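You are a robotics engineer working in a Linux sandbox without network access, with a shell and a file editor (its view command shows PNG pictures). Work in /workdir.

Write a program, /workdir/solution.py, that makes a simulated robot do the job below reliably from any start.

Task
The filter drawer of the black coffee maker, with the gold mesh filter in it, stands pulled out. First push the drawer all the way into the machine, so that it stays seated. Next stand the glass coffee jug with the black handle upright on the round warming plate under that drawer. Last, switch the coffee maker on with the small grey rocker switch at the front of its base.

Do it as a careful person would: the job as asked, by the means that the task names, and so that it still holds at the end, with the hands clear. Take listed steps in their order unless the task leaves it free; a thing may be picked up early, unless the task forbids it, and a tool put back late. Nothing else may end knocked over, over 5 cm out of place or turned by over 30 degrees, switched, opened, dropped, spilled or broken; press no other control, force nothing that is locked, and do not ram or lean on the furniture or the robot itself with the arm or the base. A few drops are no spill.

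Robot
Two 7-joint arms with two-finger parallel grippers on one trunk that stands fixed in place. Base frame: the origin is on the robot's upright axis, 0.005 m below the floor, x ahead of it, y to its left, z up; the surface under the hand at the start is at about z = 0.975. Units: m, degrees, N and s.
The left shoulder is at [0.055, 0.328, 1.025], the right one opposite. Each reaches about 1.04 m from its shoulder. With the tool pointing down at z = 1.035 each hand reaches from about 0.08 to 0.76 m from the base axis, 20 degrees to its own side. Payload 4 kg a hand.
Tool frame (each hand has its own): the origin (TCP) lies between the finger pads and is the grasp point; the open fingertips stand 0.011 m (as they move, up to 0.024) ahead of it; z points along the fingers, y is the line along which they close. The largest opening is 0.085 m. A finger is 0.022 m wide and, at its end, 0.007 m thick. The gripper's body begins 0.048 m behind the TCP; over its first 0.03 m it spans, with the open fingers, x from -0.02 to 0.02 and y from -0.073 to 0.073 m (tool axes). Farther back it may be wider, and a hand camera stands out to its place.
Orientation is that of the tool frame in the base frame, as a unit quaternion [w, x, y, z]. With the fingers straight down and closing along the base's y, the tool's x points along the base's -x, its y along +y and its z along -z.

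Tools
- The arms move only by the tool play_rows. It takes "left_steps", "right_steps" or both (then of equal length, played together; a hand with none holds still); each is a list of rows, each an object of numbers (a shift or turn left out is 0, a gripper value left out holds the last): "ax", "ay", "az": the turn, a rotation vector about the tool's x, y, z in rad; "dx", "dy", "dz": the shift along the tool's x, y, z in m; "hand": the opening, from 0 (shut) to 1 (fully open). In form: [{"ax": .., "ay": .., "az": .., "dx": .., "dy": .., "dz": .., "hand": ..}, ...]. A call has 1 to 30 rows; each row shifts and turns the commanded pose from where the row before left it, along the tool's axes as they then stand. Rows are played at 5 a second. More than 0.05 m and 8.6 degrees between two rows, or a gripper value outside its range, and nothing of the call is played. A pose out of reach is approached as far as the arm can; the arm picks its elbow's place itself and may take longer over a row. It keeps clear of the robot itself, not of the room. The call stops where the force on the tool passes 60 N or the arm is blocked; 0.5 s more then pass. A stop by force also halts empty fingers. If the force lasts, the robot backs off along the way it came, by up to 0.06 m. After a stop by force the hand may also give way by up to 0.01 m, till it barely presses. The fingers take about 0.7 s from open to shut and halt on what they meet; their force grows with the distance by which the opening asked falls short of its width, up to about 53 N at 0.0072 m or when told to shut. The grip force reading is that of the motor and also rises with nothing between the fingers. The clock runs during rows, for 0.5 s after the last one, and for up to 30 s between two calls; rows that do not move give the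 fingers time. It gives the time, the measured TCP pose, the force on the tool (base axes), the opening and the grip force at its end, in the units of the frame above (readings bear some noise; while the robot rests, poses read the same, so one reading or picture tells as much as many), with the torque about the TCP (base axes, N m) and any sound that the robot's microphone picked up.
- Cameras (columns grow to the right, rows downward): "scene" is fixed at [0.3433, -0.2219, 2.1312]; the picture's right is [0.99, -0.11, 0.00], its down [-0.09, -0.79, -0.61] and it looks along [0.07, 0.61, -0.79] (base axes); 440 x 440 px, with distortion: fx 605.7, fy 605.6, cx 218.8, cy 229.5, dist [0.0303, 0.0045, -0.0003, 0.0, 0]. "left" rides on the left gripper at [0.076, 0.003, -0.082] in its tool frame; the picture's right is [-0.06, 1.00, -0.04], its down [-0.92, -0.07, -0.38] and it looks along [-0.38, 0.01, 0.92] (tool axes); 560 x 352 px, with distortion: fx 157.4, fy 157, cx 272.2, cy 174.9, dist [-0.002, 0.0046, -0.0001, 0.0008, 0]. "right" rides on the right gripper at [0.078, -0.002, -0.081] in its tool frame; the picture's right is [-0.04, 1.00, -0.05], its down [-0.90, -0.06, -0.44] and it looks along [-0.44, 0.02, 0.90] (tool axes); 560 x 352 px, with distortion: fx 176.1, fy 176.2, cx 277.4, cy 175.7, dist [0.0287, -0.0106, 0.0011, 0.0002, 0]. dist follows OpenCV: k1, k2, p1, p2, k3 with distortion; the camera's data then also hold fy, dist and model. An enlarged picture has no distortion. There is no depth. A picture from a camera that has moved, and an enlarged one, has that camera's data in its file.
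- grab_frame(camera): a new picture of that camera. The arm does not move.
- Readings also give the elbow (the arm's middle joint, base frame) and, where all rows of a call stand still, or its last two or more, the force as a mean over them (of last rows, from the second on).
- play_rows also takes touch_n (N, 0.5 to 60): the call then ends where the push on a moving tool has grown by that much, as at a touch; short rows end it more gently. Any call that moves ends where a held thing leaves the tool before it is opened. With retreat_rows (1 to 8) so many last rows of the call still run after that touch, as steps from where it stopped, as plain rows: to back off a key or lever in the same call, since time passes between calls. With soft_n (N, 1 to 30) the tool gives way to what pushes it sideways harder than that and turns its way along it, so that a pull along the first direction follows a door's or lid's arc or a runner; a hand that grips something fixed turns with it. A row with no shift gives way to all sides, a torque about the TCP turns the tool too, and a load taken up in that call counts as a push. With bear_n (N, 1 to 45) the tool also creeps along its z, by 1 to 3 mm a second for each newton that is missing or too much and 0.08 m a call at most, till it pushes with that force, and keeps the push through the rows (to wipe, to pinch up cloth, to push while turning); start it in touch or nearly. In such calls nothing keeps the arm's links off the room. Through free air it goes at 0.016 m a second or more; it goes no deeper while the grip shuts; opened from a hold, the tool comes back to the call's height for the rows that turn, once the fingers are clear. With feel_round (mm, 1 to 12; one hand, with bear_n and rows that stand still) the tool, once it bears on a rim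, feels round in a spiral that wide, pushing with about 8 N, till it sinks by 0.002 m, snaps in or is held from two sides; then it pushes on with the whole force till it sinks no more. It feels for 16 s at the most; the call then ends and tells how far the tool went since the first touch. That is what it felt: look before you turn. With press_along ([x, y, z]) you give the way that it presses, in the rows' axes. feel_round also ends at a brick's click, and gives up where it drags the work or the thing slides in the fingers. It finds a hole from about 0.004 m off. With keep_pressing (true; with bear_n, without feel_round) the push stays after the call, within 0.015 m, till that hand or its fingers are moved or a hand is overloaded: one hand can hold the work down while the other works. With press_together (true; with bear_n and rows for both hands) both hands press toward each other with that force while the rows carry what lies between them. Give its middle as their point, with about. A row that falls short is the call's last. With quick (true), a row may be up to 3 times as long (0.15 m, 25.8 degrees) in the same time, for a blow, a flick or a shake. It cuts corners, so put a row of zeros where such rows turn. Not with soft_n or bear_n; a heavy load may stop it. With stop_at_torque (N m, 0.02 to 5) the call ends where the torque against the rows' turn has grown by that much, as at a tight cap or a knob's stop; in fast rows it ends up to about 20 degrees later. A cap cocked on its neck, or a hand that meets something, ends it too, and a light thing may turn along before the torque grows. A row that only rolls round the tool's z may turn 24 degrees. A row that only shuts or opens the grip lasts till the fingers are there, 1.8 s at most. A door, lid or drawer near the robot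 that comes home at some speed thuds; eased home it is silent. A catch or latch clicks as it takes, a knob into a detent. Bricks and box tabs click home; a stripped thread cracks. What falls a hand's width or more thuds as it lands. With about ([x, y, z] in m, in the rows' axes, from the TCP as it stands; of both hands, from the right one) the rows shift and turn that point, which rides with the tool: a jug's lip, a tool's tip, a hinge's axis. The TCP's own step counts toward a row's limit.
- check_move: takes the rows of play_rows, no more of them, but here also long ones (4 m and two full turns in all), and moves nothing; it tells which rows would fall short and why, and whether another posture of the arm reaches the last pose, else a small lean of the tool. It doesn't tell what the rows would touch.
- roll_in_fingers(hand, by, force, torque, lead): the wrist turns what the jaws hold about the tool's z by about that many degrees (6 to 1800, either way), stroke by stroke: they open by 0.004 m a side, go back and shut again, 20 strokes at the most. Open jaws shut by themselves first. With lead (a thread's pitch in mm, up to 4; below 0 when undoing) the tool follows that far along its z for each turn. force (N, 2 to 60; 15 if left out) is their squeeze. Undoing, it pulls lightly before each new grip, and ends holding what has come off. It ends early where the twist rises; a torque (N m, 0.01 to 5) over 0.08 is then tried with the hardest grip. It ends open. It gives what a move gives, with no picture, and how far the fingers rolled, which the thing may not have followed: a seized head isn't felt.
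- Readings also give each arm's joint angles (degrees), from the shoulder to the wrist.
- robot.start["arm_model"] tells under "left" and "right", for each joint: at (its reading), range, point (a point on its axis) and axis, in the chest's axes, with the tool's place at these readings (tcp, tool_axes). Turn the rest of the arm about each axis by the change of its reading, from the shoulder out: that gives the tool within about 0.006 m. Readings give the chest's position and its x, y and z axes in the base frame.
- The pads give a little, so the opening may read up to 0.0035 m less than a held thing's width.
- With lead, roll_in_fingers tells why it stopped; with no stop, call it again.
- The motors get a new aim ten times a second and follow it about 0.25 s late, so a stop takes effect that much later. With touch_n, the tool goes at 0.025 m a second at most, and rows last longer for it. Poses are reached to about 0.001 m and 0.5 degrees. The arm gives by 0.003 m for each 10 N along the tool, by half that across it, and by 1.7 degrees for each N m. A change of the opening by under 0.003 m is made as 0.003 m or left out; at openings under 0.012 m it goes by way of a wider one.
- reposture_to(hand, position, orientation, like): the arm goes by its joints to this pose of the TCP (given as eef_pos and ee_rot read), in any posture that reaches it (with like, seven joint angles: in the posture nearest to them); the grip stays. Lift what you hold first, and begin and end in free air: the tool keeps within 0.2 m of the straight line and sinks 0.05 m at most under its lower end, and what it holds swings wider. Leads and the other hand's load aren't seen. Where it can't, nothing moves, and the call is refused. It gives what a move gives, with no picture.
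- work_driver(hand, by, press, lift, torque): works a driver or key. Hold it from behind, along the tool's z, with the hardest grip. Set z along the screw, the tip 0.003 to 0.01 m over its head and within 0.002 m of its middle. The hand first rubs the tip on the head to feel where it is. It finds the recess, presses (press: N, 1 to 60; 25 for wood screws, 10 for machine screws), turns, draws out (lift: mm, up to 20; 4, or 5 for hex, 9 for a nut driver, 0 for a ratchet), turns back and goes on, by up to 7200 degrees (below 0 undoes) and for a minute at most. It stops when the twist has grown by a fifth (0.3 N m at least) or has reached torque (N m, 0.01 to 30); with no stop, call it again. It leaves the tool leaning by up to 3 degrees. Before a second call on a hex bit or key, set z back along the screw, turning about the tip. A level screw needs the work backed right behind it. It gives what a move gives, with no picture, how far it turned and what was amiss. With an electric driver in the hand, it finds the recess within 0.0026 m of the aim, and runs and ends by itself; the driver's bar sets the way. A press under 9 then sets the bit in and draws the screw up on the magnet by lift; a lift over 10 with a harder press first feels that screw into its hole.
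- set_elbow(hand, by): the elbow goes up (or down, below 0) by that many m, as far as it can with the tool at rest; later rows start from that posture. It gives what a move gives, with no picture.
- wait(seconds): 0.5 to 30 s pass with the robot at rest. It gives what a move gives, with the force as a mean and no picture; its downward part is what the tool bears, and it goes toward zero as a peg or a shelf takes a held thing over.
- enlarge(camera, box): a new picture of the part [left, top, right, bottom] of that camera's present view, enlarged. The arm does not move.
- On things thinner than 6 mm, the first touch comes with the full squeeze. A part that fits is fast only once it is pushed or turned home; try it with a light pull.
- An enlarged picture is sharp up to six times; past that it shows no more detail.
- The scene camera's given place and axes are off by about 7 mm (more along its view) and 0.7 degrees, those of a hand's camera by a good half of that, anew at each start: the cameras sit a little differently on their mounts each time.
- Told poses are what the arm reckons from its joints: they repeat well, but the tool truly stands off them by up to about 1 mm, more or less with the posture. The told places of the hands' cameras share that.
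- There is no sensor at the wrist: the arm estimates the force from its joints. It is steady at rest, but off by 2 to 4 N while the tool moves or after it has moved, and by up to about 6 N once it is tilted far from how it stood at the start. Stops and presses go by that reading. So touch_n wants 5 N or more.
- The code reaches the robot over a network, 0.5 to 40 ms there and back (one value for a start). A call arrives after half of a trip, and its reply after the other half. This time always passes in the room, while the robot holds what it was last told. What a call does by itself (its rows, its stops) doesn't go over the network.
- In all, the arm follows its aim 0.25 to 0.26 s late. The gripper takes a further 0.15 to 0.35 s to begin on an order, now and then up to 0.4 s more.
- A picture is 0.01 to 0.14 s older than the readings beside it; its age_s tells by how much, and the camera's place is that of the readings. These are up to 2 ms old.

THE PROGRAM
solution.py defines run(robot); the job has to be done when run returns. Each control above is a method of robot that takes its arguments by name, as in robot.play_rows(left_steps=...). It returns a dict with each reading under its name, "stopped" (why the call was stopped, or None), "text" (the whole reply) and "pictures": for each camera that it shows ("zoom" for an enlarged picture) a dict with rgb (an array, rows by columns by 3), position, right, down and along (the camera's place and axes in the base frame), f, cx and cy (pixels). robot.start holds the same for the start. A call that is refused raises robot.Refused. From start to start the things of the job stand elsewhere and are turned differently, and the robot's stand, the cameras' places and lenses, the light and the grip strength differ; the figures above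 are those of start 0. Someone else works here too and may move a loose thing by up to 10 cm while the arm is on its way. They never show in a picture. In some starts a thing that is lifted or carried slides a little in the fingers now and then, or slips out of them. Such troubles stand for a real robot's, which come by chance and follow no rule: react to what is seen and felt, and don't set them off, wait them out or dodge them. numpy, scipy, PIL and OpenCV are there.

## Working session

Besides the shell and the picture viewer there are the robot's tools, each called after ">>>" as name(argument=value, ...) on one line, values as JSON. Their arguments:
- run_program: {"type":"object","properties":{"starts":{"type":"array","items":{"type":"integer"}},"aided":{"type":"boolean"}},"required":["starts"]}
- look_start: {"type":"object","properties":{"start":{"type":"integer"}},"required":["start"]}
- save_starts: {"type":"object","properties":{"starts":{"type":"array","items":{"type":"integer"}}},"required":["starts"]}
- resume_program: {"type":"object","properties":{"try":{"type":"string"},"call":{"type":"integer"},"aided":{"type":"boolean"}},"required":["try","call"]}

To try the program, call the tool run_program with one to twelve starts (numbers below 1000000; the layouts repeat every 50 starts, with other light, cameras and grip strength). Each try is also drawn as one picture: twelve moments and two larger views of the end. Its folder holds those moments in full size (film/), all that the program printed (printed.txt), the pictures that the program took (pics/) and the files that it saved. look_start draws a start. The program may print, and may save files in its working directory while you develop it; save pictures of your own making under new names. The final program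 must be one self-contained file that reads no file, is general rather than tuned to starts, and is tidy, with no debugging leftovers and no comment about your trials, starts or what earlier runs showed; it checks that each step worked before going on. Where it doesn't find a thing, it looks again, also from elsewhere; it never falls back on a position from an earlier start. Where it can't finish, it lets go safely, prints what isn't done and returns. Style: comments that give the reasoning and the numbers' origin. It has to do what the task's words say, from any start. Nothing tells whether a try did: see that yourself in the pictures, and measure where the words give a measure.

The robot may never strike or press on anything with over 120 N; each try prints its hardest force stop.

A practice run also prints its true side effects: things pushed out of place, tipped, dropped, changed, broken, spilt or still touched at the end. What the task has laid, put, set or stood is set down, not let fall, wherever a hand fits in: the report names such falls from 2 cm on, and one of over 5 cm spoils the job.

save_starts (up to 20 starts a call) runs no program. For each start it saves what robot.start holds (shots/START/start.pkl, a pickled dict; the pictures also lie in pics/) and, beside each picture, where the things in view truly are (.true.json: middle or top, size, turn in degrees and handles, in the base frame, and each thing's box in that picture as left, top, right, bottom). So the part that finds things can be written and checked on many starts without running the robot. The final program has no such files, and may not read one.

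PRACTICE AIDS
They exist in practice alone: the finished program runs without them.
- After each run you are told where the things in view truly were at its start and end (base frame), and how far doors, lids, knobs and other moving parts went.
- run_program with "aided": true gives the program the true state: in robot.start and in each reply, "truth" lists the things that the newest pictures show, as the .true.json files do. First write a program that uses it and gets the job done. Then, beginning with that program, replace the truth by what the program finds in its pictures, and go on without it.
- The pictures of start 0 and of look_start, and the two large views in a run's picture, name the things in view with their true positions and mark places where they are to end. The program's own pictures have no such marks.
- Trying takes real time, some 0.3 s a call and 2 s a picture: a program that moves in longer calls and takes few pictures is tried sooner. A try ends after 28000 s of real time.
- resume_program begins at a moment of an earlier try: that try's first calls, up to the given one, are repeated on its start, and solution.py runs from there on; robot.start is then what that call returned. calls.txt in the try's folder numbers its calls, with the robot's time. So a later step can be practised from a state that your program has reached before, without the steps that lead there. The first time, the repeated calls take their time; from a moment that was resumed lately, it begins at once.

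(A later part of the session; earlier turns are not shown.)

```bash
cd /workdir; cat src/p1_geom.py src/p2_arm.py
```

```text
class GiveUp(Exception):
    """The job can't go on; the text says why."""


def wrap(degrees):
    return (np.asarray(degrees) + 180.0) % 360.0 - 180.0


def unit(vectors):
    return vectors / np.linalg.norm(vectors, axis=-1, keepdims=True)


def rotation(pose):
    return Rotation.from_euler('ZXY', np.asarray(pose, float)[..., 3:], degrees=True)


def pose_of(position, turn):
    return np.concatenate([position, turn.as_euler('ZXY', degrees=True)], -1)


def tool_pose(position, yaw, pitch):
    """The fingers point to `yaw` and `pitch` below the level, the camera under them."""
    return np.r_[position, yaw, 0.0, 90.0 + pitch]


def place(frame, points):
    """Points that are given in the frame of a pose, seen from outside it."""
    return np.asarray(points) @ rotation(frame).as_matrix().T + frame[:3]


def compose(frame, pose):
    return pose_of(place(frame, pose[:3]), rotation(frame) * rotation(pose))


def inverse(pose):
    back = rotation(pose).inv()
    return pose_of(-back.apply(pose[:3]), back)


def shifted(pose, shift):
    return np.r_[pose[:3] + shift, pose[3:]]


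def raised(pose, height, slant=0.0):
    """The tool at least that high; with a slant it also draws back as it rises."""
    fingers = rotation(pose).apply((0.0, 0.0, slant))
    return shifted(pose, max(height - pose[2], 0.0) * np.r_[-fingers[:2], 1.0])


def backed(pose, distance):
    """The tool drawn back along its fingers."""
    return np.r_[place(pose, (0.0, 0.0, -distance)), pose[3:]]


def difference(goal, start):
    """The change from pose to pose: the shift, and the turn as a rotation vector."""
    turn = (rotation(goal) * rotation(start).inv()).as_rotvec(degrees=True)
    return np.concatenate([goal[..., :3] - start[..., :3], turn], -1)


def changed(pose, change):
    turn = Rotation.from_rotvec(change[..., 3:], degrees=True)
    return pose_of(pose[..., :3] + change[..., :3], turn * rotation(pose))


def extent(change, metres, degrees):
    """How many steps of that length and turn a change of pose is worth."""
    return np.maximum(np.linalg.norm(change[..., :3], axis=-1) / metres,
                      np.linalg.norm(change[..., 3:], axis=-1) / degrees)


def with_radii(centres, radii):
    """Balls: (x, y, z, radius)."""
    return np.concatenate([centres, np.broadcast_to(radii, centres.shape[:-1])[..., None]], -1)


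def beads(start, end, radius, count):
    return with_radii(np.linspace(start, end, count), radius)


def ring(radius, height, count):
    angles = np.linspace(0.0, 2.0 * np.pi, count, endpoint=False)
    return np.c_[radius * np.cos(angles), radius * np.sin(angles), np.full(count, height)]


def box_gaps(balls, boxes):
    """The distance of each ball from each box; below 0 where they overlap."""
    beyond = [np.maximum(boxes[:, 0, i] - balls[..., i, None], balls[..., i, None] - boxes[:, 1, i])
              for i in range(3)]
    outside = np.sqrt(sum(np.maximum(b, 0.0) ** 2 for b in beyond))
    return outside + np.minimum(np.maximum.reduce(beyond), 0.0) - balls[..., 3:]


def ball_gaps(balls, others):
    apart = cdist(balls[..., :3].reshape(-1, 3), others[:, :3])
    return apart.reshape(*balls.shape[:-1], -1) - balls[..., 3:] - others[:, 3]


def tip_reach(opening):
    """How far the fingertips stand ahead of the TCP: they swing on 57.5 mm links."""
    return np.sqrt(0.0575 ** 2 - (opening / 2 - 0.0057) ** 2) - 0.033


def hand_balls(opening):
    """The hand as balls in the tool frame: those of the fingertips, and the rest."""
    tip, tips = tip_reach(opening), []
    rest = [beads((0, 0, -0.088), (0, 0, -0.15), 0.04, 3),                     # body
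            beads((0, 0, -0.19), (0, 0, -0.27), 0.05, 3),                      # wrist
            beads((0.055, 0, -0.11), (0.082, 0, -0.102), 0.028, 2),            # camera
            beads((0.06, -0.025, -0.155), (0.06, 0.025, -0.155), 0.028, 2),    # wrist module
            beads((-0.036, 0, -0.095), (-0.036, 0, -0.11), 0.025, 2)]          # plug
    for side in (-1, 1):
        pad, knuckle = side * (opening / 2 + 0.004), side * (opening / 2 + 0.012)
        tips += [beads((x, pad, tip - 0.004), (x, pad, tip - 0.028), 0.006, 3)
                 for x in (-0.006, 0.006)]
        rest.append(beads((0, knuckle, tip - 0.054), (0, side * 0.05, -0.078), 0.021, 3))
    return np.concatenate(tips), np.concatenate(rest)


def jug_balls(scale):
    """The jug as balls in its own frame; the foot, which touches down, is left out."""
    return scale * np.r_[with_radii(ring(0.032, 0.045, 8), 0.036),
                         with_radii(ring(0.03, 0.09, 6), 0.032),
                         with_radii(ring(0.045, 0.141, 16), 0.009),
                         beads(HANDLE[0], HANDLE[1], 0.008, 4),
                         beads(HANDLE[2], HANDLE[3], 0.008, 7)]


class Arm:
    """One arm: its readings, its moves and a model of its joints."""

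    def __init__(self, robot, side):
        self.robot, self.side, self.reply = robot, side, robot.start
        model, chest = robot.start['arm_model'][side], np.array(robot.start['chest position'])
        self.rest, self.limits = np.radians(model['at']), np.radians(model['range']).T
        self.points, self.axes = np.array(model['point']) + chest, unit(np.array(model['axis']))
        self.tcp, self.tool_axes = np.array(model['tcp']) + chest, np.array(model['tool_axes']).T
        self.lens = robot.start['pictures'][side]
        self.camera = place(inverse(self.pose), self.lens['position'])
        self.camera_axes = rotation(self.pose).inv().apply(
            [self.lens[name] for name in ('right', 'down', 'along')])
        self.refused = np.zeros((0, 7))  # postures that the robot would not swing into

    def read(self, name):
        return np.array(self.reply[f'{self.side}_{name}'], float)

    @property
    def pose(self):
        return pose_of(self.read('eef_pos'), Rotation.from_quat(np.roll(self.read('ee_rot'), -1)))

    @property
    def joints(self):
        return np.radians(self.read('joint angles'))

    @property
    def opening(self):
        return float(self.read('gripper_width'))

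    def rows(self, poses, metres, degrees):
        """Rows, none longer than that, that lead from here through the poses."""
        track = [self.pose]
        for goal in poses:
            start = track[-1]
            change = difference(goal, start)
            count = int(np.ceil(extent(change, metres, degrees) - 1e-6))
            track += [changed(start, change * (i + 1) / count) for i in range(count)]
        rows = []
        for start, goal in zip(track, track[1:]):
            step = compose(inverse(start), goal)
            values = np.r_[step[:3], rotation(step).as_rotvec()].tolist()
            rows.append(dict(zip(('dx', 'dy', 'dz', 'ax', 'ay', 'az'), values)))
        return rows

    def play(self, rows, **options):
        """Play the rows, 30 to a call; False if something stopped them."""
        for first in range(0, len(rows), 30):
            steps = {f'{self.side}_steps': rows[first:first + 30]}
            self.reply = self.robot.play_rows(**steps, **options)
            if self.reply['stopped']:
                return False
        return True

    def move(self, *poses, speed=0.15, **options):
        """Go through the poses; a row lasts 0.2 s and may turn by 8.6 degrees."""
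        return self.play(self.rows(poses, 0.2 * speed, 7.5), **options)

    def reposture(self, pose, joints):
        try:
            self.reply = self.robot.reposture_to(
                hand=self.side, position=pose[:3].tolist(), like=np.degrees(joints).tolist(),
                orientation=np.roll(rotation(pose).as_quat(), 1).tolist())
            if not self.reply['stopped']:
                return True
        except self.robot.Refused:
            pass
        self.refused = np.r_[self.refused, [joints]]
        return False

    def nudge(self, shift, **options):
        return self.move(shifted(self.pose, shift), **options)

    def grip(self, opening):
        """Drive the fingers to that opening; the still rows cover their lag."""
        if abs(opening - self.opening) > 0.002:
            self.play([{'hand': opening / FULL_OPENING}] * 3)

    def reaches(self, poses):
        """Ask the robot itself, which also knows where its own body is."""
        rows = self.rows(poses, 0.3, 60.0)[:30]
        return not rows or 'fall short' not in self.robot.check_move(
            **{f'{self.side}_steps': rows})['text']

    def forward(self, joints):
        """For each row of joint angles: the TCP, the tool's axes, the joints' points and axes."""
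        turn, shift = np.tile(np.eye(3), (len(joints), 1, 1)), np.zeros((len(joints), 3))
        points, axes = [], []
        for point, axis, angles in zip(self.points, self.axes, (joints - self.rest).T):
            points.append(turn @ point + shift)
            axes.append(turn @ axis)
            turn = turn @ Rotation.from_rotvec(np.outer(angles, axis)).as_matrix()
            shift = points[-1] - turn @ point
        return turn @ self.tcp + shift, turn @ self.tool_axes, np.stack(points, 1), np.stack(axes, 1)

    def strayed(self, joints):
        """Whether the elbow is 2 cm or more from where those joint angles would put it."""
        elbows = self.forward(np.array([joints, self.joints]))[2][:, 3]
        return np.linalg.norm(elbows[1] - elbows[0]) > 0.02

    def follow(self, joints, poses, limited=True):
        """Follow a small step as the robot does, with the least motion of the joints.

        Gives the new joint angles, and whether each pose was reached.
        """
        wanted, limits = rotation(poses).as_matrix(), self.limits if limited else (-9.0, 9.0)
        for _ in range(4):
            tcp, turn, points, axes = self.forward(joints)
            error = np.c_[poses[:, :3] - tcp, 0.5 * np.cross(turn, wanted, axis=1).sum(2)]
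            effect = np.concatenate([np.cross(axes, tcp[:, None] - points), axes], 2)
            for _ in range(2):  # the second time without the joints that are at a stop
                square = effect.transpose(0, 2, 1) @ effect + 2e-4 * np.eye(6)
                change = (effect @ np.linalg.solve(square, error[..., None]))[..., 0]
                moved = np.clip(joints + np.clip(change, -0.4, 0.4), *limits)
                effect[moved == joints] = 0.0
            joints = moved
        return joints, np.linalg.norm(error * (1, 1, 1, 0.2, 0.2, 0.2), axis=1) < 0.002

    def solve(self, joints, poses):
        """Postures for these poses near the given ones, and whether each is a real one."""
        _, turn, _, axes = self.forward(joints)
        twist = (rotation(poses) * Rotation.from_matrix(turn).inv()).as_rotvec()
        joints = joints + np.outer((twist * axes[:, 6]).sum(1), np.eye(7)[6])  # the last joint first
        for _ in range(5):
            joints, reached = self.follow(joints, poses, limited=False)
        joints = np.radians(wrap(np.degrees(joints)))
        inside = (joints > self.limits[0] + 0.05) & (joints < self.limits[1] - 0.05)
        return joints, reached & inside.all(1)

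    def balls(self, joints, riders):
        """For each row of joint angles: the balls that ride on the tool, then the links.

        The robot picks the elbow's place itself, so the links swell by up to 4 cm toward it.
        """
        tcp, turn, points, _ = self.forward(joints)
        shoulder, elbow, wrist = points[:, 1], points[:, 3], points[:, 5]
        centres = np.concatenate([riders[:, :3] @ turn.transpose(0, 2, 1) + tcp[:, None],
                                  np.linspace(wrist, elbow, 6, axis=1),
                                  np.linspace(elbow, shoulder, 6, axis=1)[:, 1:4]], 1)
        radii = np.r_[riders[:, 3], 0.075, 0.065, 0.07, 0.075, 0.085, 0.11, 0.09, 0.08, 0.07]
        return np.dstack([centres, np.broadcast_to(radii, centres.shape[:2])])


class Routes:
    """Ways for the hand, played through on the model leg by leg.

    A way is a namespace of the choices that make it up, its poses, its cost and
    the joint angles at its end. Ways that leave the arm's reach or come too
    near to anything drop out.
    """
    LEAST_GAP = 0.003  # about what sight and the arm may be off together
    EASY_GAP = 0.025   # anything nearer than this makes a way cost more
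    # Postures to search from: the forearm ahead, the upper arm leaning to either side or not.
    SEEDS = [np.radians((turn, lean, turn, 85, -lean * turn / 90, 90, 0))
             for turn, leans in ((-90, (12, 24, 36)), (90, (12, 24, 36)), (0, (20,)))
             for lean in np.r_[leans, np.negative(leans)]]

    def __init__(self, arm, idle_arm, scene):
        self.arm, self.scene = arm, scene
        self.idle = idle_arm.balls(idle_arm.joints[None], hand_balls(FULL_OPENING)[1])[0]
        self.ways = [SimpleNamespace(poses=[arm.pose], joints=arm.joints, cost=0.0,
                                     swing=None, arrival=(None, None))]

    def keep(self, count):
        self.ways = sorted(self.ways, key=lambda way: way.cost)[:count]
        return self

    def branch(self, name, options, cost=lambda option: 0.0):
        """New routes in which every way is split into one for each option."""
        routes = copy.copy(self)
        routes.ways = [SimpleNamespace(**{**vars(way), name: option, 'cost': way.cost + cost(option)})
                       for way in self.ways for option in options]
        return routes

    def gaps(self, balls, with_jug):
        scene = self.scene
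        local = np.concatenate([place(inverse(scene.machine), balls[..., :3]), balls[..., 3:]], -1)
        others = np.r_[self.idle, scene.jug_obstacle()] if with_jug else self.idle
        return np.concatenate([box_gaps(local, scene.obstacles()), ball_gaps(balls, others)], -1)

    def gauge(self, balls_now, with_jug):
        """A measure of the least gap round each set of balls. What is near now may stay as near."""
        allowance = np.maximum(0.0, 2 * self.LEAST_GAP - self.gaps(balls_now, with_jug))
        return lambda balls: (self.gaps(balls, with_jug) + allowance).min((1, 2))

    def arm_gauge(self, opening, with_tips=True, with_jug=True):
        hand, hand_now = (np.concatenate(hand_balls(width)[0 if with_tips else 1:])
                          for width in (opening, self.arm.opening))
        gauge = self.gauge(self.arm.balls(self.arm.joints[None], hand_now), with_jug)
        return lambda joints: gauge(self.arm.balls(joints, hand))

    def add_leg(self, goals, joints, steps, advance):
        """Step all ways to their goals. advance(which ways, how far along) gives their gaps."""
        gap, effort = np.full(len(goals), self.EASY_GAP), np.zeros(len(goals))
        for step in range(1, int(steps.max()) + 1):
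            going = np.flatnonzero((steps >= step) & (gap >= self.LEAST_GAP))
            if len(going):
                gap[going] = np.minimum(gap[going], advance(going, step / steps[going, None]))
                # Near a joint's stop or with the wrist straight the arm is hard to foresee.
                at_stop = np.abs(joints[going, None] - self.arm.limits).min((1, 2)) < 0.05
                effort[going] += 1 + 10 * (at_stop | (np.abs(joints[going, 5]) < 0.35))
        costs = 0.03 * effort + 2.0 * (1.0 - gap / self.EASY_GAP) ** 2
        for way, goal, end, cost in zip(self.ways, goals, joints, costs):
            way.poses, way.joints, way.cost = way.poses + [goal], end, way.cost + cost
        self.ways = list(itertools.compress(self.ways, gap >= self.LEAST_GAP))
        return self

    def extend(self, goal, opening, touching=False, carrying=False):
        """Add a straight leg to the pose goal(way).

        While touching, the fingertips may meet things; while carrying, the jug
        rides along as way.grasp holds it.
        """
        if not self.ways:
            return self
        goals = np.array([goal(way) for way in self.ways])
        start = np.array([way.poses[-1] for way in self.ways])
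        joints = np.array([way.joints for way in self.ways])
        change = difference(goals, start)
        arm_gap = self.arm_gauge(opening, not (touching or carrying), not carrying)
        if carrying:
            jug, jug_gap = jug_balls(self.scene.scale), self.gauge(self.scene.jug_obstacle(), False)
            load = np.array([place(way.grasp.jug, jug[:, :3]) for way in self.ways])

        def advance(going, part):
            poses = changed(start[going], part * change[going])
            joints[going], reached = self.arm.follow(joints[going], poses)
            bent = np.abs(joints[going, 5]) > 0.12  # a straight wrist may whirl round
            gap = np.where(reached & bent, arm_gap(joints[going]), 0.0)
            if carrying:
                centres = load[going] @ rotation(poses).inv().as_matrix() + poses[:, None, :3]
                gap = np.minimum(gap, jug_gap(with_radii(centres, jug[:, 3])))
            return gap

        return self.add_leg(goals, joints, np.ceil(extent(change, 0.025, 8.0) - 1e-6), advance)

    def swing(self, goal, opening, imagined=False):
        """Add a leg to goal(way) that goes by the joints, into any posture there.

        An imagined one only tells which postures there are.
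        """
        routes = self.branch('seed', self.SEEDS)
        if routes.ways:
            ends, real = self.arm.solve(np.array([way.seed for way in routes.ways]),
                                        np.array([goal(way) for way in routes.ways]))
            real &= (cdist(ends, self.arm.refused) > 0.4).all(1)
            routes.ways, ends = list(itertools.compress(routes.ways, real)), ends[real]
        if not routes.ways:
            return routes
        start = ends if imagined else np.array([way.joints for way in routes.ways])
        for way, end in zip(routes.ways, ends):
            way.swing = len(way.poses), end
            way.cost += 0.0 if imagined else end[1] ** 2  # an upright upper arm has the most room
        arm_gap, change = self.arm_gauge(opening), ends - start
        return routes.add_leg([goal(way) for way in routes.ways], ends,
                              np.ceil(np.abs(change).max(1) / np.radians(12)),
                              lambda going, part: arm_gap(start[going] + part * change[going]))

    def approach(self, goal, opening):
        """Lead from here to goal(way): straight, over the top, or by way of a place above
        the counter that has room to swing the elbow and to wind the wrist afresh.
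        """
        scene, here = self.scene, self.arm.pose
        level = scene.point(0, 0, JUG_HEIGHT)[2] + 0.08

        # The hand rises and sinks not at all, plumb, or slanting along its fingers.
        rises = ((0.0, 0.0), (level, 0.0), (level, 1.0))
        routes = self.branch('rise', rises).extend(lambda way: raised(here, *way.rise), opening)
        for x, y in ((-0.3, -0.06), (-0.42, -0.17)):
            hub = np.r_[scene.point(x, y, 0)[:2], level]
            leads = copy.copy(self).keep(1).branch('rise', rises)
            leads.extend(lambda way: raised(here, *way.rise), opening)
            leads = leads.branch('hub', [tool_pose(hub, here[3] + turn, pitch)
                                         for turn in (-40, 0, 40) for pitch in (90, 70)])
            for lead in leads.extend(lambda way: way.hub, opening).keep(1).ways:
                swung = self.branch('poses', [lead.poses], lambda poses: lead.cost + 0.5)
                swung = swung.branch('joints', [lead.joints])
                swung = swung.swing(lambda way: tool_pose(hub, goal(way)[3], 90), opening)
                routes.ways += swung.branch('rise', rises[1:]).ways
        routes.extend(lambda way: raised(goal(way), *way.rise), opening).extend(goal, opening)
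        for way in routes.ways:
            way.arrival = len(way.poses), way.joints
        return routes

    def best(self):
        """The cheapest way whose beginning the robot agrees to, or None."""
        for way in self.keep(25).ways:
            if self.arm.reaches(way.poses[1:way.swing[0] if way.swing else None]):
                return way
        return None
```

```bash
cd /workdir; cat src/p3_sight.py
```

```text
def solid(points, rounding=0.0, shades=(-1, 0)):
    """A convex body round the points.

    Its shades tell how it looks before the room and before other bodies:
    -1 darker, 1 lighter, 0 either way.
    """
    if rounding:
        grid = np.array(list(itertools.product((-1, -0.42, 0, 0.42, 1), repeat=3)))
        ball = rounding * unit(grid[np.abs(grid).max(1) == 1])
        points = (np.asarray(points)[:, None] + ball).reshape(-1, 3)
    hull = ConvexHull(points)
    return SimpleNamespace(corners=hull.points[hull.vertices], shades=shades,
                           faces=np.unique(hull.equations.round(6), axis=0))


def corners(box, margin=0.0):
    return np.array(list(itertools.product(*(np.array(box) + ((-margin,), (margin,))).T)))


def block(box, rounding=0.0, shades=(-1, 0)):
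    return solid(corners(box, -rounding), rounding, shades)


def lathed(*profile):
    return np.concatenate([ring(radius, height, 48) for radius, height in profile])


def outline(body, eye, spacing):
    """Points on the body's outline, that many radians apart for the eye, and their normals."""
    rays = unit(body.corners - eye)
    middle = unit(rays.mean(0))
    flat = rays @ null_space([middle]) / np.maximum(rays @ middle, 0.05)[:, None]
    loop = ConvexHull(flat).vertices
    loop = np.r_[loop, loop[0]]
    arc = np.r_[0.0, np.cumsum(np.linalg.norm(np.diff(rays[loop], axis=0), axis=1))]
    at = np.arange(spacing / 2, arc[-1], spacing)
    points = np.stack([np.interp(at, arc, values) for values in body.corners[loop].T], 1)
    normals = unit(np.cross(rays[loop[:-1]], rays[loop[1:]]))[np.searchsorted(arc, at) - 1]
    return points, normals * -np.sign(normals @ middle)[:, None]


def ray_entries(body, eye, points):
    """Where the rays from the eye enter the body: 1 is at the points, inf is nowhere."""
    height = body.faces[:, :3] @ eye + body.faces[:, 3]
    slope = (points - eye) @ body.faces[:, :3].T + 1e-12
    crossing = -height / slope
    entry = np.where(slope < 0, crossing, 0.0).max(1)
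    return np.where(entry < np.where(slope > 0, crossing, np.inf).min(1), entry, np.inf)


BODIES = {
    'machine': [
        block(BASE, 0.011), block(COLUMN, 0.011), block(TANK, 0.007), block(LID, 0.0135),
        block(HOUSING), block(SHOULDER),
        solid(lathed((0.0614, 0.0412), (0.0614, 0.0414)), shades=(-1, -1)),  # warming plate
        *(solid(lathed((0.003, 0), (0.003, 0.0002))[:, ::-1] + (-0.0904, y, 0.0214), shades=(-1, 1))
          for y in (-0.0386, -0.0534))],                                     # lamps
    'drawer': [block(DRAWER_FRONT, 0.004), block(PULL, 0.0054), block(TRAY)],
    'rocker': [block(((-0.0054, -0.0117, -0.0115), (0.0037, 0.0117, 0.0105)), 0.0026, (-1, 1)),
               block(((-0.0051, -0.0116, -0.011), (-0.0049, 0.0116, 0.0107)), shades=(0, 0))],
    'jug': [solid(lathed(*BELLY)), solid(lathed(*COLLAR))],
    'handle': [solid(HANDLE[i:i + 2], 0.0067) for i in range(3)],
    # The open fingers' pads: their black rubber, and the light metal side next to it.
    'pads': [solid(corners(box) * (1, side, 1), shades=(shade, shade)) for side in (-1, 1)
             for box, shade in ((((-0.0101, 0.0423, -0.026), (0.01, 0.0447, 0.0097)), -1),
                                (((0.01, 0.0447, -0.026), (0.0101, 0.05, 0.0097)), 1))],
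}
MACHINE_PARTS, JUG_PARTS = ('machine', 'drawer', 'rocker'), ('jug', 'handle')


class Picture:
    """An enlarged picture of the hand's camera that just holds the points, or all its view."""

    def __init__(self, arm, points=None):
        size = np.array(arm.lens['rgb'].shape[1::-1])
        low, part = np.zeros(2), 1.0
        if points is not None:
            seen = (place(inverse(arm.pose), points) - arm.camera) @ arm.camera_axes.T
            pixels = np.clip(self.pixels(arm.lens, seen), 0, size)
            part = np.clip(1.1 * (np.ptp(pixels, axis=0) / size).max(), 1 / 6, 1)
            low = np.clip((pixels.min(0) + pixels.max(0) - part * size) / 2, 0, size - part * size)
        box = np.r_[low, low + part * size].astype(int).tolist()
        self.data = arm.robot.enlarge(camera=arm.side, box=box)['pictures']['zoom']
        self.side, self.hand, self.opening = arm.side, arm.pose, arm.opening
        axes = Rotation.from_matrix([self.data[name] for name in ('right', 'down', 'along')])
        self.camera = pose_of(self.data['position'], axes.inv())
        grey = cv2.GaussianBlur(self.data['rgb'].mean(2, dtype=np.float32), (0, 0), 0.8)
        # Ratios of brightness don't depend on the light; the offset keeps down the grain.
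        self.level = np.log(grey + 0.15 * np.percentile(grey, 90))

    @staticmethod
    def pixels(lens, seen):
        return lens['f'] * seen[..., :2] / np.maximum(seen[..., 2:], 0.005) + (lens['cx'], lens['cy'])

    def without_hand(self):
        """The brightness levels, blanked where the gripper is in the picture."""
        level, half, tip = self.level.copy(), self.opening / 2, tip_reach(self.opening)
        finger = np.r_[corners(((-0.011, half, tip), (0.011, half + 0.008, tip)), 0.002),
                       corners(((-0.02, half, tip - 0.05), (0.02, half + 0.03, tip - 0.045)), 0.002)]
        links = np.r_[finger[8:], corners(((-0.02, 0.008, -0.095), (0.02, 0.065, -0.095)))]
        body = corners(((-0.036, -0.04, -0.1), (0.036, 0.04, -0.07)))
        to_camera = compose(inverse(self.camera), self.hand)
        for piece in (finger, finger * (1, -1, 1), links, links * (1, -1, 1), body):
            pixels = self.pixels(self.data, place(to_camera, piece)).astype(np.int32)
            cv2.fillConvexPoly(level, cv2.convexHull(pixels), np.nan)
        return level

    def sample(self, level, seen):
        """The levels at points of the camera's frame; NaN where they aren't in view."""
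        pixels = self.pixels(self.data, seen)
        return map_coordinates(level, (pixels[..., 1], pixels[..., 0]), order=1, cval=np.nan)


class Estimate:
    """All that is unknown as one vector with its covariance, refined picture by picture."""
    SLOTS = {'left': slice(0, 6), 'right': slice(6, 12),  # how the cameras are off their told poses
             'machine': slice(12, 18), 'scale': 18, 'drawer': 19, 'rocker': 20,
             'jug': slice(21, 27)}                        # its height counts from the counter
    STEPS = np.r_[np.tile([1e-5] * 3 + [1e-3] * 3, 3), 1e-4, 1e-5, 1e-2, [1e-5] * 3, [1e-3] * 3]
    OFFSETS = np.arange(-45, 46)  # the steps across an outline at which its edge is sought

    def __init__(self):
        self.values, self.covariance = np.zeros(27), np.zeros((27, 27))
        for side in ('left', 'right'):
            self.assume(side, 0.0, (0.003, 0.003, 0.006, 0.3, 0.3, 0.3))

    def __getitem__(self, name):
        return self.values[self.SLOTS[name]].copy()

    def assume(self, name, value, spread):
        """Forget what was known of it, and take it to be about that."""
        slot = self.SLOTS[name]
        self.values[slot], self.covariance[slot], self.covariance[:, slot] = value, 0.0, 0.0
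        self.loosen(name, spread)

    def loosen(self, name, spread):
        """Allow that it has changed by about that much; a matrix holds one such change a row."""
        changes = np.zeros((6, len(self.values)))
        if np.ndim(spread):
            changes[:, self.SLOTS[name]] = spread if np.ndim(spread) == 2 else np.diag(spread)
        else:
            changes[0, self.SLOTS[name]] = spread
        self.covariance += changes.T @ changes

    def machine_pose(self):
        return shifted(self['machine'], (0, 0, COUNTER_HEIGHT * self['scale']))

    def frame(self, part, picture):
        """The matrix and the shift that take a part's points into the camera's frame."""
        machine, scale = self.machine_pose(), self['scale']
        if part == 'pads':
            pose, scale = picture.hand, 1.0
        elif part in JUG_PARTS:
            pose = shifted(self['jug'], (0, 0, machine[2]))
        else:
            pose = compose(machine, {
                'machine': np.zeros(6),
                'drawer': np.r_[-scale * self['drawer'], np.zeros(5)],
                'rocker': np.r_[scale * np.array(ROCKER_PIVOT), 0, 0, self['rocker']]}[part])
        pose = compose(inverse(compose(picture.camera, self[picture.side])), pose)
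        return scale * rotation(pose).as_matrix(), pose[:3]

    def marks(self, picture, parts, spacing=6.0, beyond_view=False):
        """The visible outlines of the parts as marks so many pixels apart, in the camera's frame."""
        frames = {part: self.frame(part, picture) for part in parts}
        found = []
        for part, (matrix, shift) in frames.items():
            eye = np.linalg.solve(matrix, -shift)
            for index, body in enumerate(BODIES[part]):
                points, normals = outline(body, eye, spacing / picture.data['f'])
                found.append((points @ matrix.T + shift, unit(normals @ matrix.T),
                              *(np.repeat([value], len(points), 0) for value in (body.shades, part, index))))
        columns = [np.concatenate(column) for column in zip(*found)]
        level = picture.level if 'pads' in parts else picture.without_hand()
        in_view = np.isfinite(picture.sample(level, columns[0])) | beyond_view
        points, normals, shades, names, bodies = (column[in_view] for column in columns)
        entries = np.full(len(points), np.inf)
        for part, (matrix, shift) in frames.items():
            back = np.linalg.inv(matrix)
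            beside = (points + 0.0004 * normals - shift) @ back.T
            for body in BODIES[part]:
                entries = np.minimum(entries, ray_entries(body, back @ -shift, beside))
        shades, shown = np.where(np.isinf(entries), *shades.T), entries > 1
        return SimpleNamespace(points=points[shown], normals=normals[shown], shades=shades[shown],
                               parts=names[shown], bodies=bodies[shown], level=level,
                               pixel=np.linalg.norm(points[shown], axis=1) / picture.data['f'])

    def slopes(self, picture, marks):
        """How far each mark moves along its normal with each of the unknowns."""
        slopes = np.zeros((len(marks.points), len(self.values)))
        for part in set(marks.parts):
            own, (matrix, shift) = marks.parts == part, self.frame(part, picture)
            local = (marks.points[own] - shift) @ np.linalg.inv(matrix).T
            for i in np.flatnonzero(self.covariance.diagonal()):
                self.values[i] += self.STEPS[i]
                matrix, shift = self.frame(part, picture)
                self.values[i] -= self.STEPS[i]
                moves = local @ matrix.T + shift - marks.points[own]
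                slopes[own, i] = (moves * marks.normals[own]).sum(1) / self.STEPS[i]
        return slopes

    def edges(self, picture, marks, steps):
        """For each mark, at steps of that length across it: how much like its edge it looks there."""
        across = marks.points[:, None] + (marks.normals * steps[:, None])[:, None] * self.OFFSETS[:, None]
        rise = np.nan_to_num(np.gradient(picture.sample(marks.level, across), axis=1))
        return np.where(marks.shades[:, None] * rise > 0, 0.0, rise ** 2)

    def align(self, picture, parts):
        """Of all that the doubt allows, take what lays the most marks on edges."""
        marks = self.marks(picture, parts)
        variances, directions = np.linalg.eigh(self.covariance)
        root = directions * np.sqrt(np.maximum(variances, 0.0))
        moves = self.slopes(picture, marks) @ root
        steps = np.maximum(marks.pixel, np.linalg.norm(moves, axis=1) / 12)
        edges = self.edges(picture, marks, steps)
        merit = edges / (edges + 0.04 ** 2) * np.where(marks.shades, 1.0, 0.5)[:, None]
        # Only those few directions of the doubt are searched that show in this picture.
        patterns, sizes, turns = np.linalg.svd(moves / steps[:, None], full_matrices=False)
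        shows = np.abs(patterns * sizes).max(0) > 1.5
        random = np.random.default_rng(0)
        guesses = 1.3 * random.normal(size=(3000, shows.sum()))
        for slack in (4, 3, 3, 2, 2, 1.5, 1.5, 1, 1):
            blunt = grey_dilation(merit, structure=[-(np.arange(-8, 9) / (2 * slack)) ** 2])
            at = np.rint(guesses @ (patterns * sizes)[:, shows].T).astype(int) - self.OFFSETS[0]
            scores = blunt[np.arange(len(blunt)), np.clip(at, 0, len(self.OFFSETS) - 1)].sum(1)
            best = guesses[np.argsort((guesses ** 2).sum(1) - scores)[:150]]
            a, b, c = random.choice(best, (3, 1500))
            guesses = np.r_[best, a + random.random((1500, 1)) * (b - c)]
        self.values += root @ turns[shows].T @ best[0]

    def fit(self, picture, parts):
        """Draw the parts' outlines onto the picture's edges; the marks tell which ones met an edge."""
        prior = self.values.copy()
        self.align(picture, parts)
        for breadth in (2.5, 1.0):
            marks, start = self.marks(picture, parts), self.values.copy()
            slopes = self.slopes(picture, marks) / marks.pixel[:, None]
            edges, window = self.edges(picture, marks, marks.pixel), breadth * (1.5 + 0.0004 / marks.pixel)
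            for _ in range(10):
                at = slopes @ (self.values - start)
                pull = edges * np.exp(-0.5 * ((self.OFFSETS - at[:, None]) / window[:, None]) ** 2) + 1e-12
                strength = pull.sum(1)
                goal = pull @ self.OFFSETS / strength
                scatter = pull @ self.OFFSETS ** 2 / strength - goal ** 2
                trust = strength ** 2 / (strength ** 2 + (0.001 * window) ** 2)
                trust /= 1 + ((goal - at) / (0.6 * window)) ** 4
                # Neighbouring marks err alike, so only every tenth counts as a reading.
                weights = 0.1 * trust / (scatter + 0.3 + (0.0004 / marks.pixel) ** 2)
                information = slopes.T * weights @ slopes
                covariance = np.linalg.solve(np.eye(len(prior)) + self.covariance @ information,
                                             self.covariance)
                self.values = prior + covariance @ (slopes.T * weights @ (goal - slopes @ (prior - start)))
        self.covariance = covariance
        nearest = np.where(np.abs(self.OFFSETS - at[:, None]) < 0.7 * window[:, None], edges, 0.0)
        marks.met = self.merit(nearest.max(1))
        return marks

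    @staticmethod
    def merit(edges):
        return edges / (edges + 0.03 ** 2)

    def search(self, picture, parts, places, count):
        """The most likely few of the places (x, y, z, yaw, scale): dark inside and light outside."""
        marks = self.marks(picture, parts, 0.03 * picture.data['f'], beyond_view=True)
        matrix, shift = self.frame(parts[0], picture)
        pairs = (marks.points + np.multiply.outer((0.008, -0.008), marks.normals))[:, marks.shades < 0]
        pairs = (pairs.reshape(-1, 3) - shift) @ np.linalg.inv(matrix).T
        to_camera, scores = inverse(compose(picture.camera, self[picture.side])), []
        for batch in np.array_split(places, len(places) // 2000 + 1):
            turns = Rotation.from_euler('z', -batch[:, 3], degrees=True).as_matrix()
            points = pairs @ (turns * batch[:, 4, None, None]) + batch[:, None, :3]
            outside, inside = np.split(picture.sample(marks.level, place(to_camera, points)), 2, 1)
            scores += list(np.nansum(np.tanh((outside - inside) / 0.4), 1))
        places, best = places[np.argsort(scores)[::-1]], []
        while len(best) < count and len(places):
            best.append(places[0])
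            places = places[np.linalg.norm(places[:, :2] - places[0, :2], axis=1) > 0.04]
        return best


def share(marks, *parts):
    """How well the parts' outlines met edges, from 0 to 1; a few marks prove little."""
    met = marks.met[np.isin(marks.parts, parts)]
    return met.sum() / (len(met) + 5)


class Scene:
    """What is known of the machine and the jug, and the looks that keep it up to date."""

    def __init__(self):
        self.estimate = Estimate()
        self.kitchen = None  # the machine's pose before it was touched
        self.jug_known = False

    machine = property(lambda self: self.estimate.machine_pose())
    yaw = property(lambda self: self.machine[3])
    inward = property(lambda self: rotation(self.machine).apply((1, 0, 0)))
    scale = property(lambda self: self.estimate['scale'])
    drawer = property(lambda self: self.estimate['drawer'])
    rocker = property(lambda self: self.estimate['rocker'])

    @property
    def jug(self):
        return shifted(self.estimate['jug'], (0, 0, self.machine[2])) if self.jug_known else None

    def point(self, *local):
        return place(self.machine, self.scale * np.array(local, float))

    def local(self, point):
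        return place(inverse(self.machine), point) / self.scale

    def obstacles(self, drawer):
        """Pairs of a frame and the boxes in it, with the drawer that far open."""
        if self.kitchen is None:
            return [(np.zeros(6), np.array(UNSEEN))]
        out = np.array(((drawer, 0, 0), (0, 0, 0)))
        machine = [BASE, COLUMN, TANK, HOUSING, SHOULDER, LID, DRAWER_FRONT - out, PULL - out]
        kitchen = KITCHEN if self.jug_known else (*KITCHEN, JUG_ZONE)
        return [(self.machine, self.scale * np.array(machine)),
                (self.kitchen, self.scale * np.array(kitchen))]

    def jug_obstacle(self):
        if not self.jug_known:
            return np.zeros((0, 4))
        balls = jug_balls(self.scale)
        return with_radii(place(self.jug, balls[:, :3]), balls[:, 3])

    def best_fit(self, picture, parts, guesses, judged):
        """Fit from each guess, {name: (value, spread)}, and keep what suits the judged parts best."""
        trials = []
        for guess in guesses:
            estimate = copy.deepcopy(self.estimate)
            for name, (value, spread) in guess.items():
                estimate.assume(name, value, spread)
            marks = estimate.fit(picture, parts)
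            trials.append(((marks.met[np.isin(marks.parts, judged)] - 0.45).sum(), estimate, marks))
        _, self.estimate, marks = max(trials, key=lambda trial: trial[0])
        return marks

    def see_pads(self, arm):
        pads = np.concatenate([body.corners for body in BODIES['pads']])
        self.estimate.fit(Picture(arm, place(arm.pose, 1.3 * pads)), ['pads'])

    def spot_machine(self, picture):
        """Search the whole counter within the robot's reach."""
        self.estimate.assume('machine', np.r_[picture.camera[:2] + (0.5, 0.15), np.zeros(4)], 0.0)
        self.estimate.assume('scale', 0.94, 0.0)
        self.estimate.assume('drawer', 0.122, 0.008)
        places = np.array([(x, y, COUNTER_HEIGHT * scale, yaw, scale) for x, y, yaw, scale in itertools.product(
            np.arange(0.55, 1.1, 0.02), np.arange(-0.7, 0.7, 0.016), range(-48, 49, 12), np.arange(0.86, 1.04, 0.03))])
        guesses = [{'machine': ((x, y, 0, yaw, 0, 0), (0.015, 0.01, 0.007, 4, 0, 0)), 'scale': (scale, 0.02)}
                   for x, y, _, yaw, scale in self.estimate.search(picture, MACHINE_PARTS, places, 6)]
        return self.best_fit(picture, MACHINE_PARTS, guesses, MACHINE_PARTS)

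    def spot_jug(self, picture):
        """Search the counter before the machine."""
        self.estimate.assume('jug', np.r_[self.point(-0.28, -0.02, 0)[:2], np.zeros(4)], 0.0)
        spots = self.point(*itertools.product(np.arange(-0.5, -0.13, 0.006), np.arange(-0.22, 0.1, 0.006), [0]))
        places = np.c_[spots, np.tile((0, self.scale), (len(spots), 1))]
        guesses = [{'jug': ((x, y, 0, 0, 0, 0), (0.008, 0.008, 0.001, 0, 0, 0))}
                   for x, y, *_ in self.estimate.search(picture, ['jug'], places, 3)]
        return self.best_fit(picture, (*MACHINE_PARTS, 'jug'), guesses, ['jug'])

    def spot_handle(self, picture):
        spot = self.estimate['jug'][:3]
        guesses = [{'jug': (np.r_[spot, heading, 0, 0], (0.004, 0.004, 0.001, 7, 0, 0))}
                   for heading in range(0, 360, 18)]
        return self.best_fit(picture, MACHINE_PARTS + JUG_PARTS, guesses, JUG_PARTS)
```

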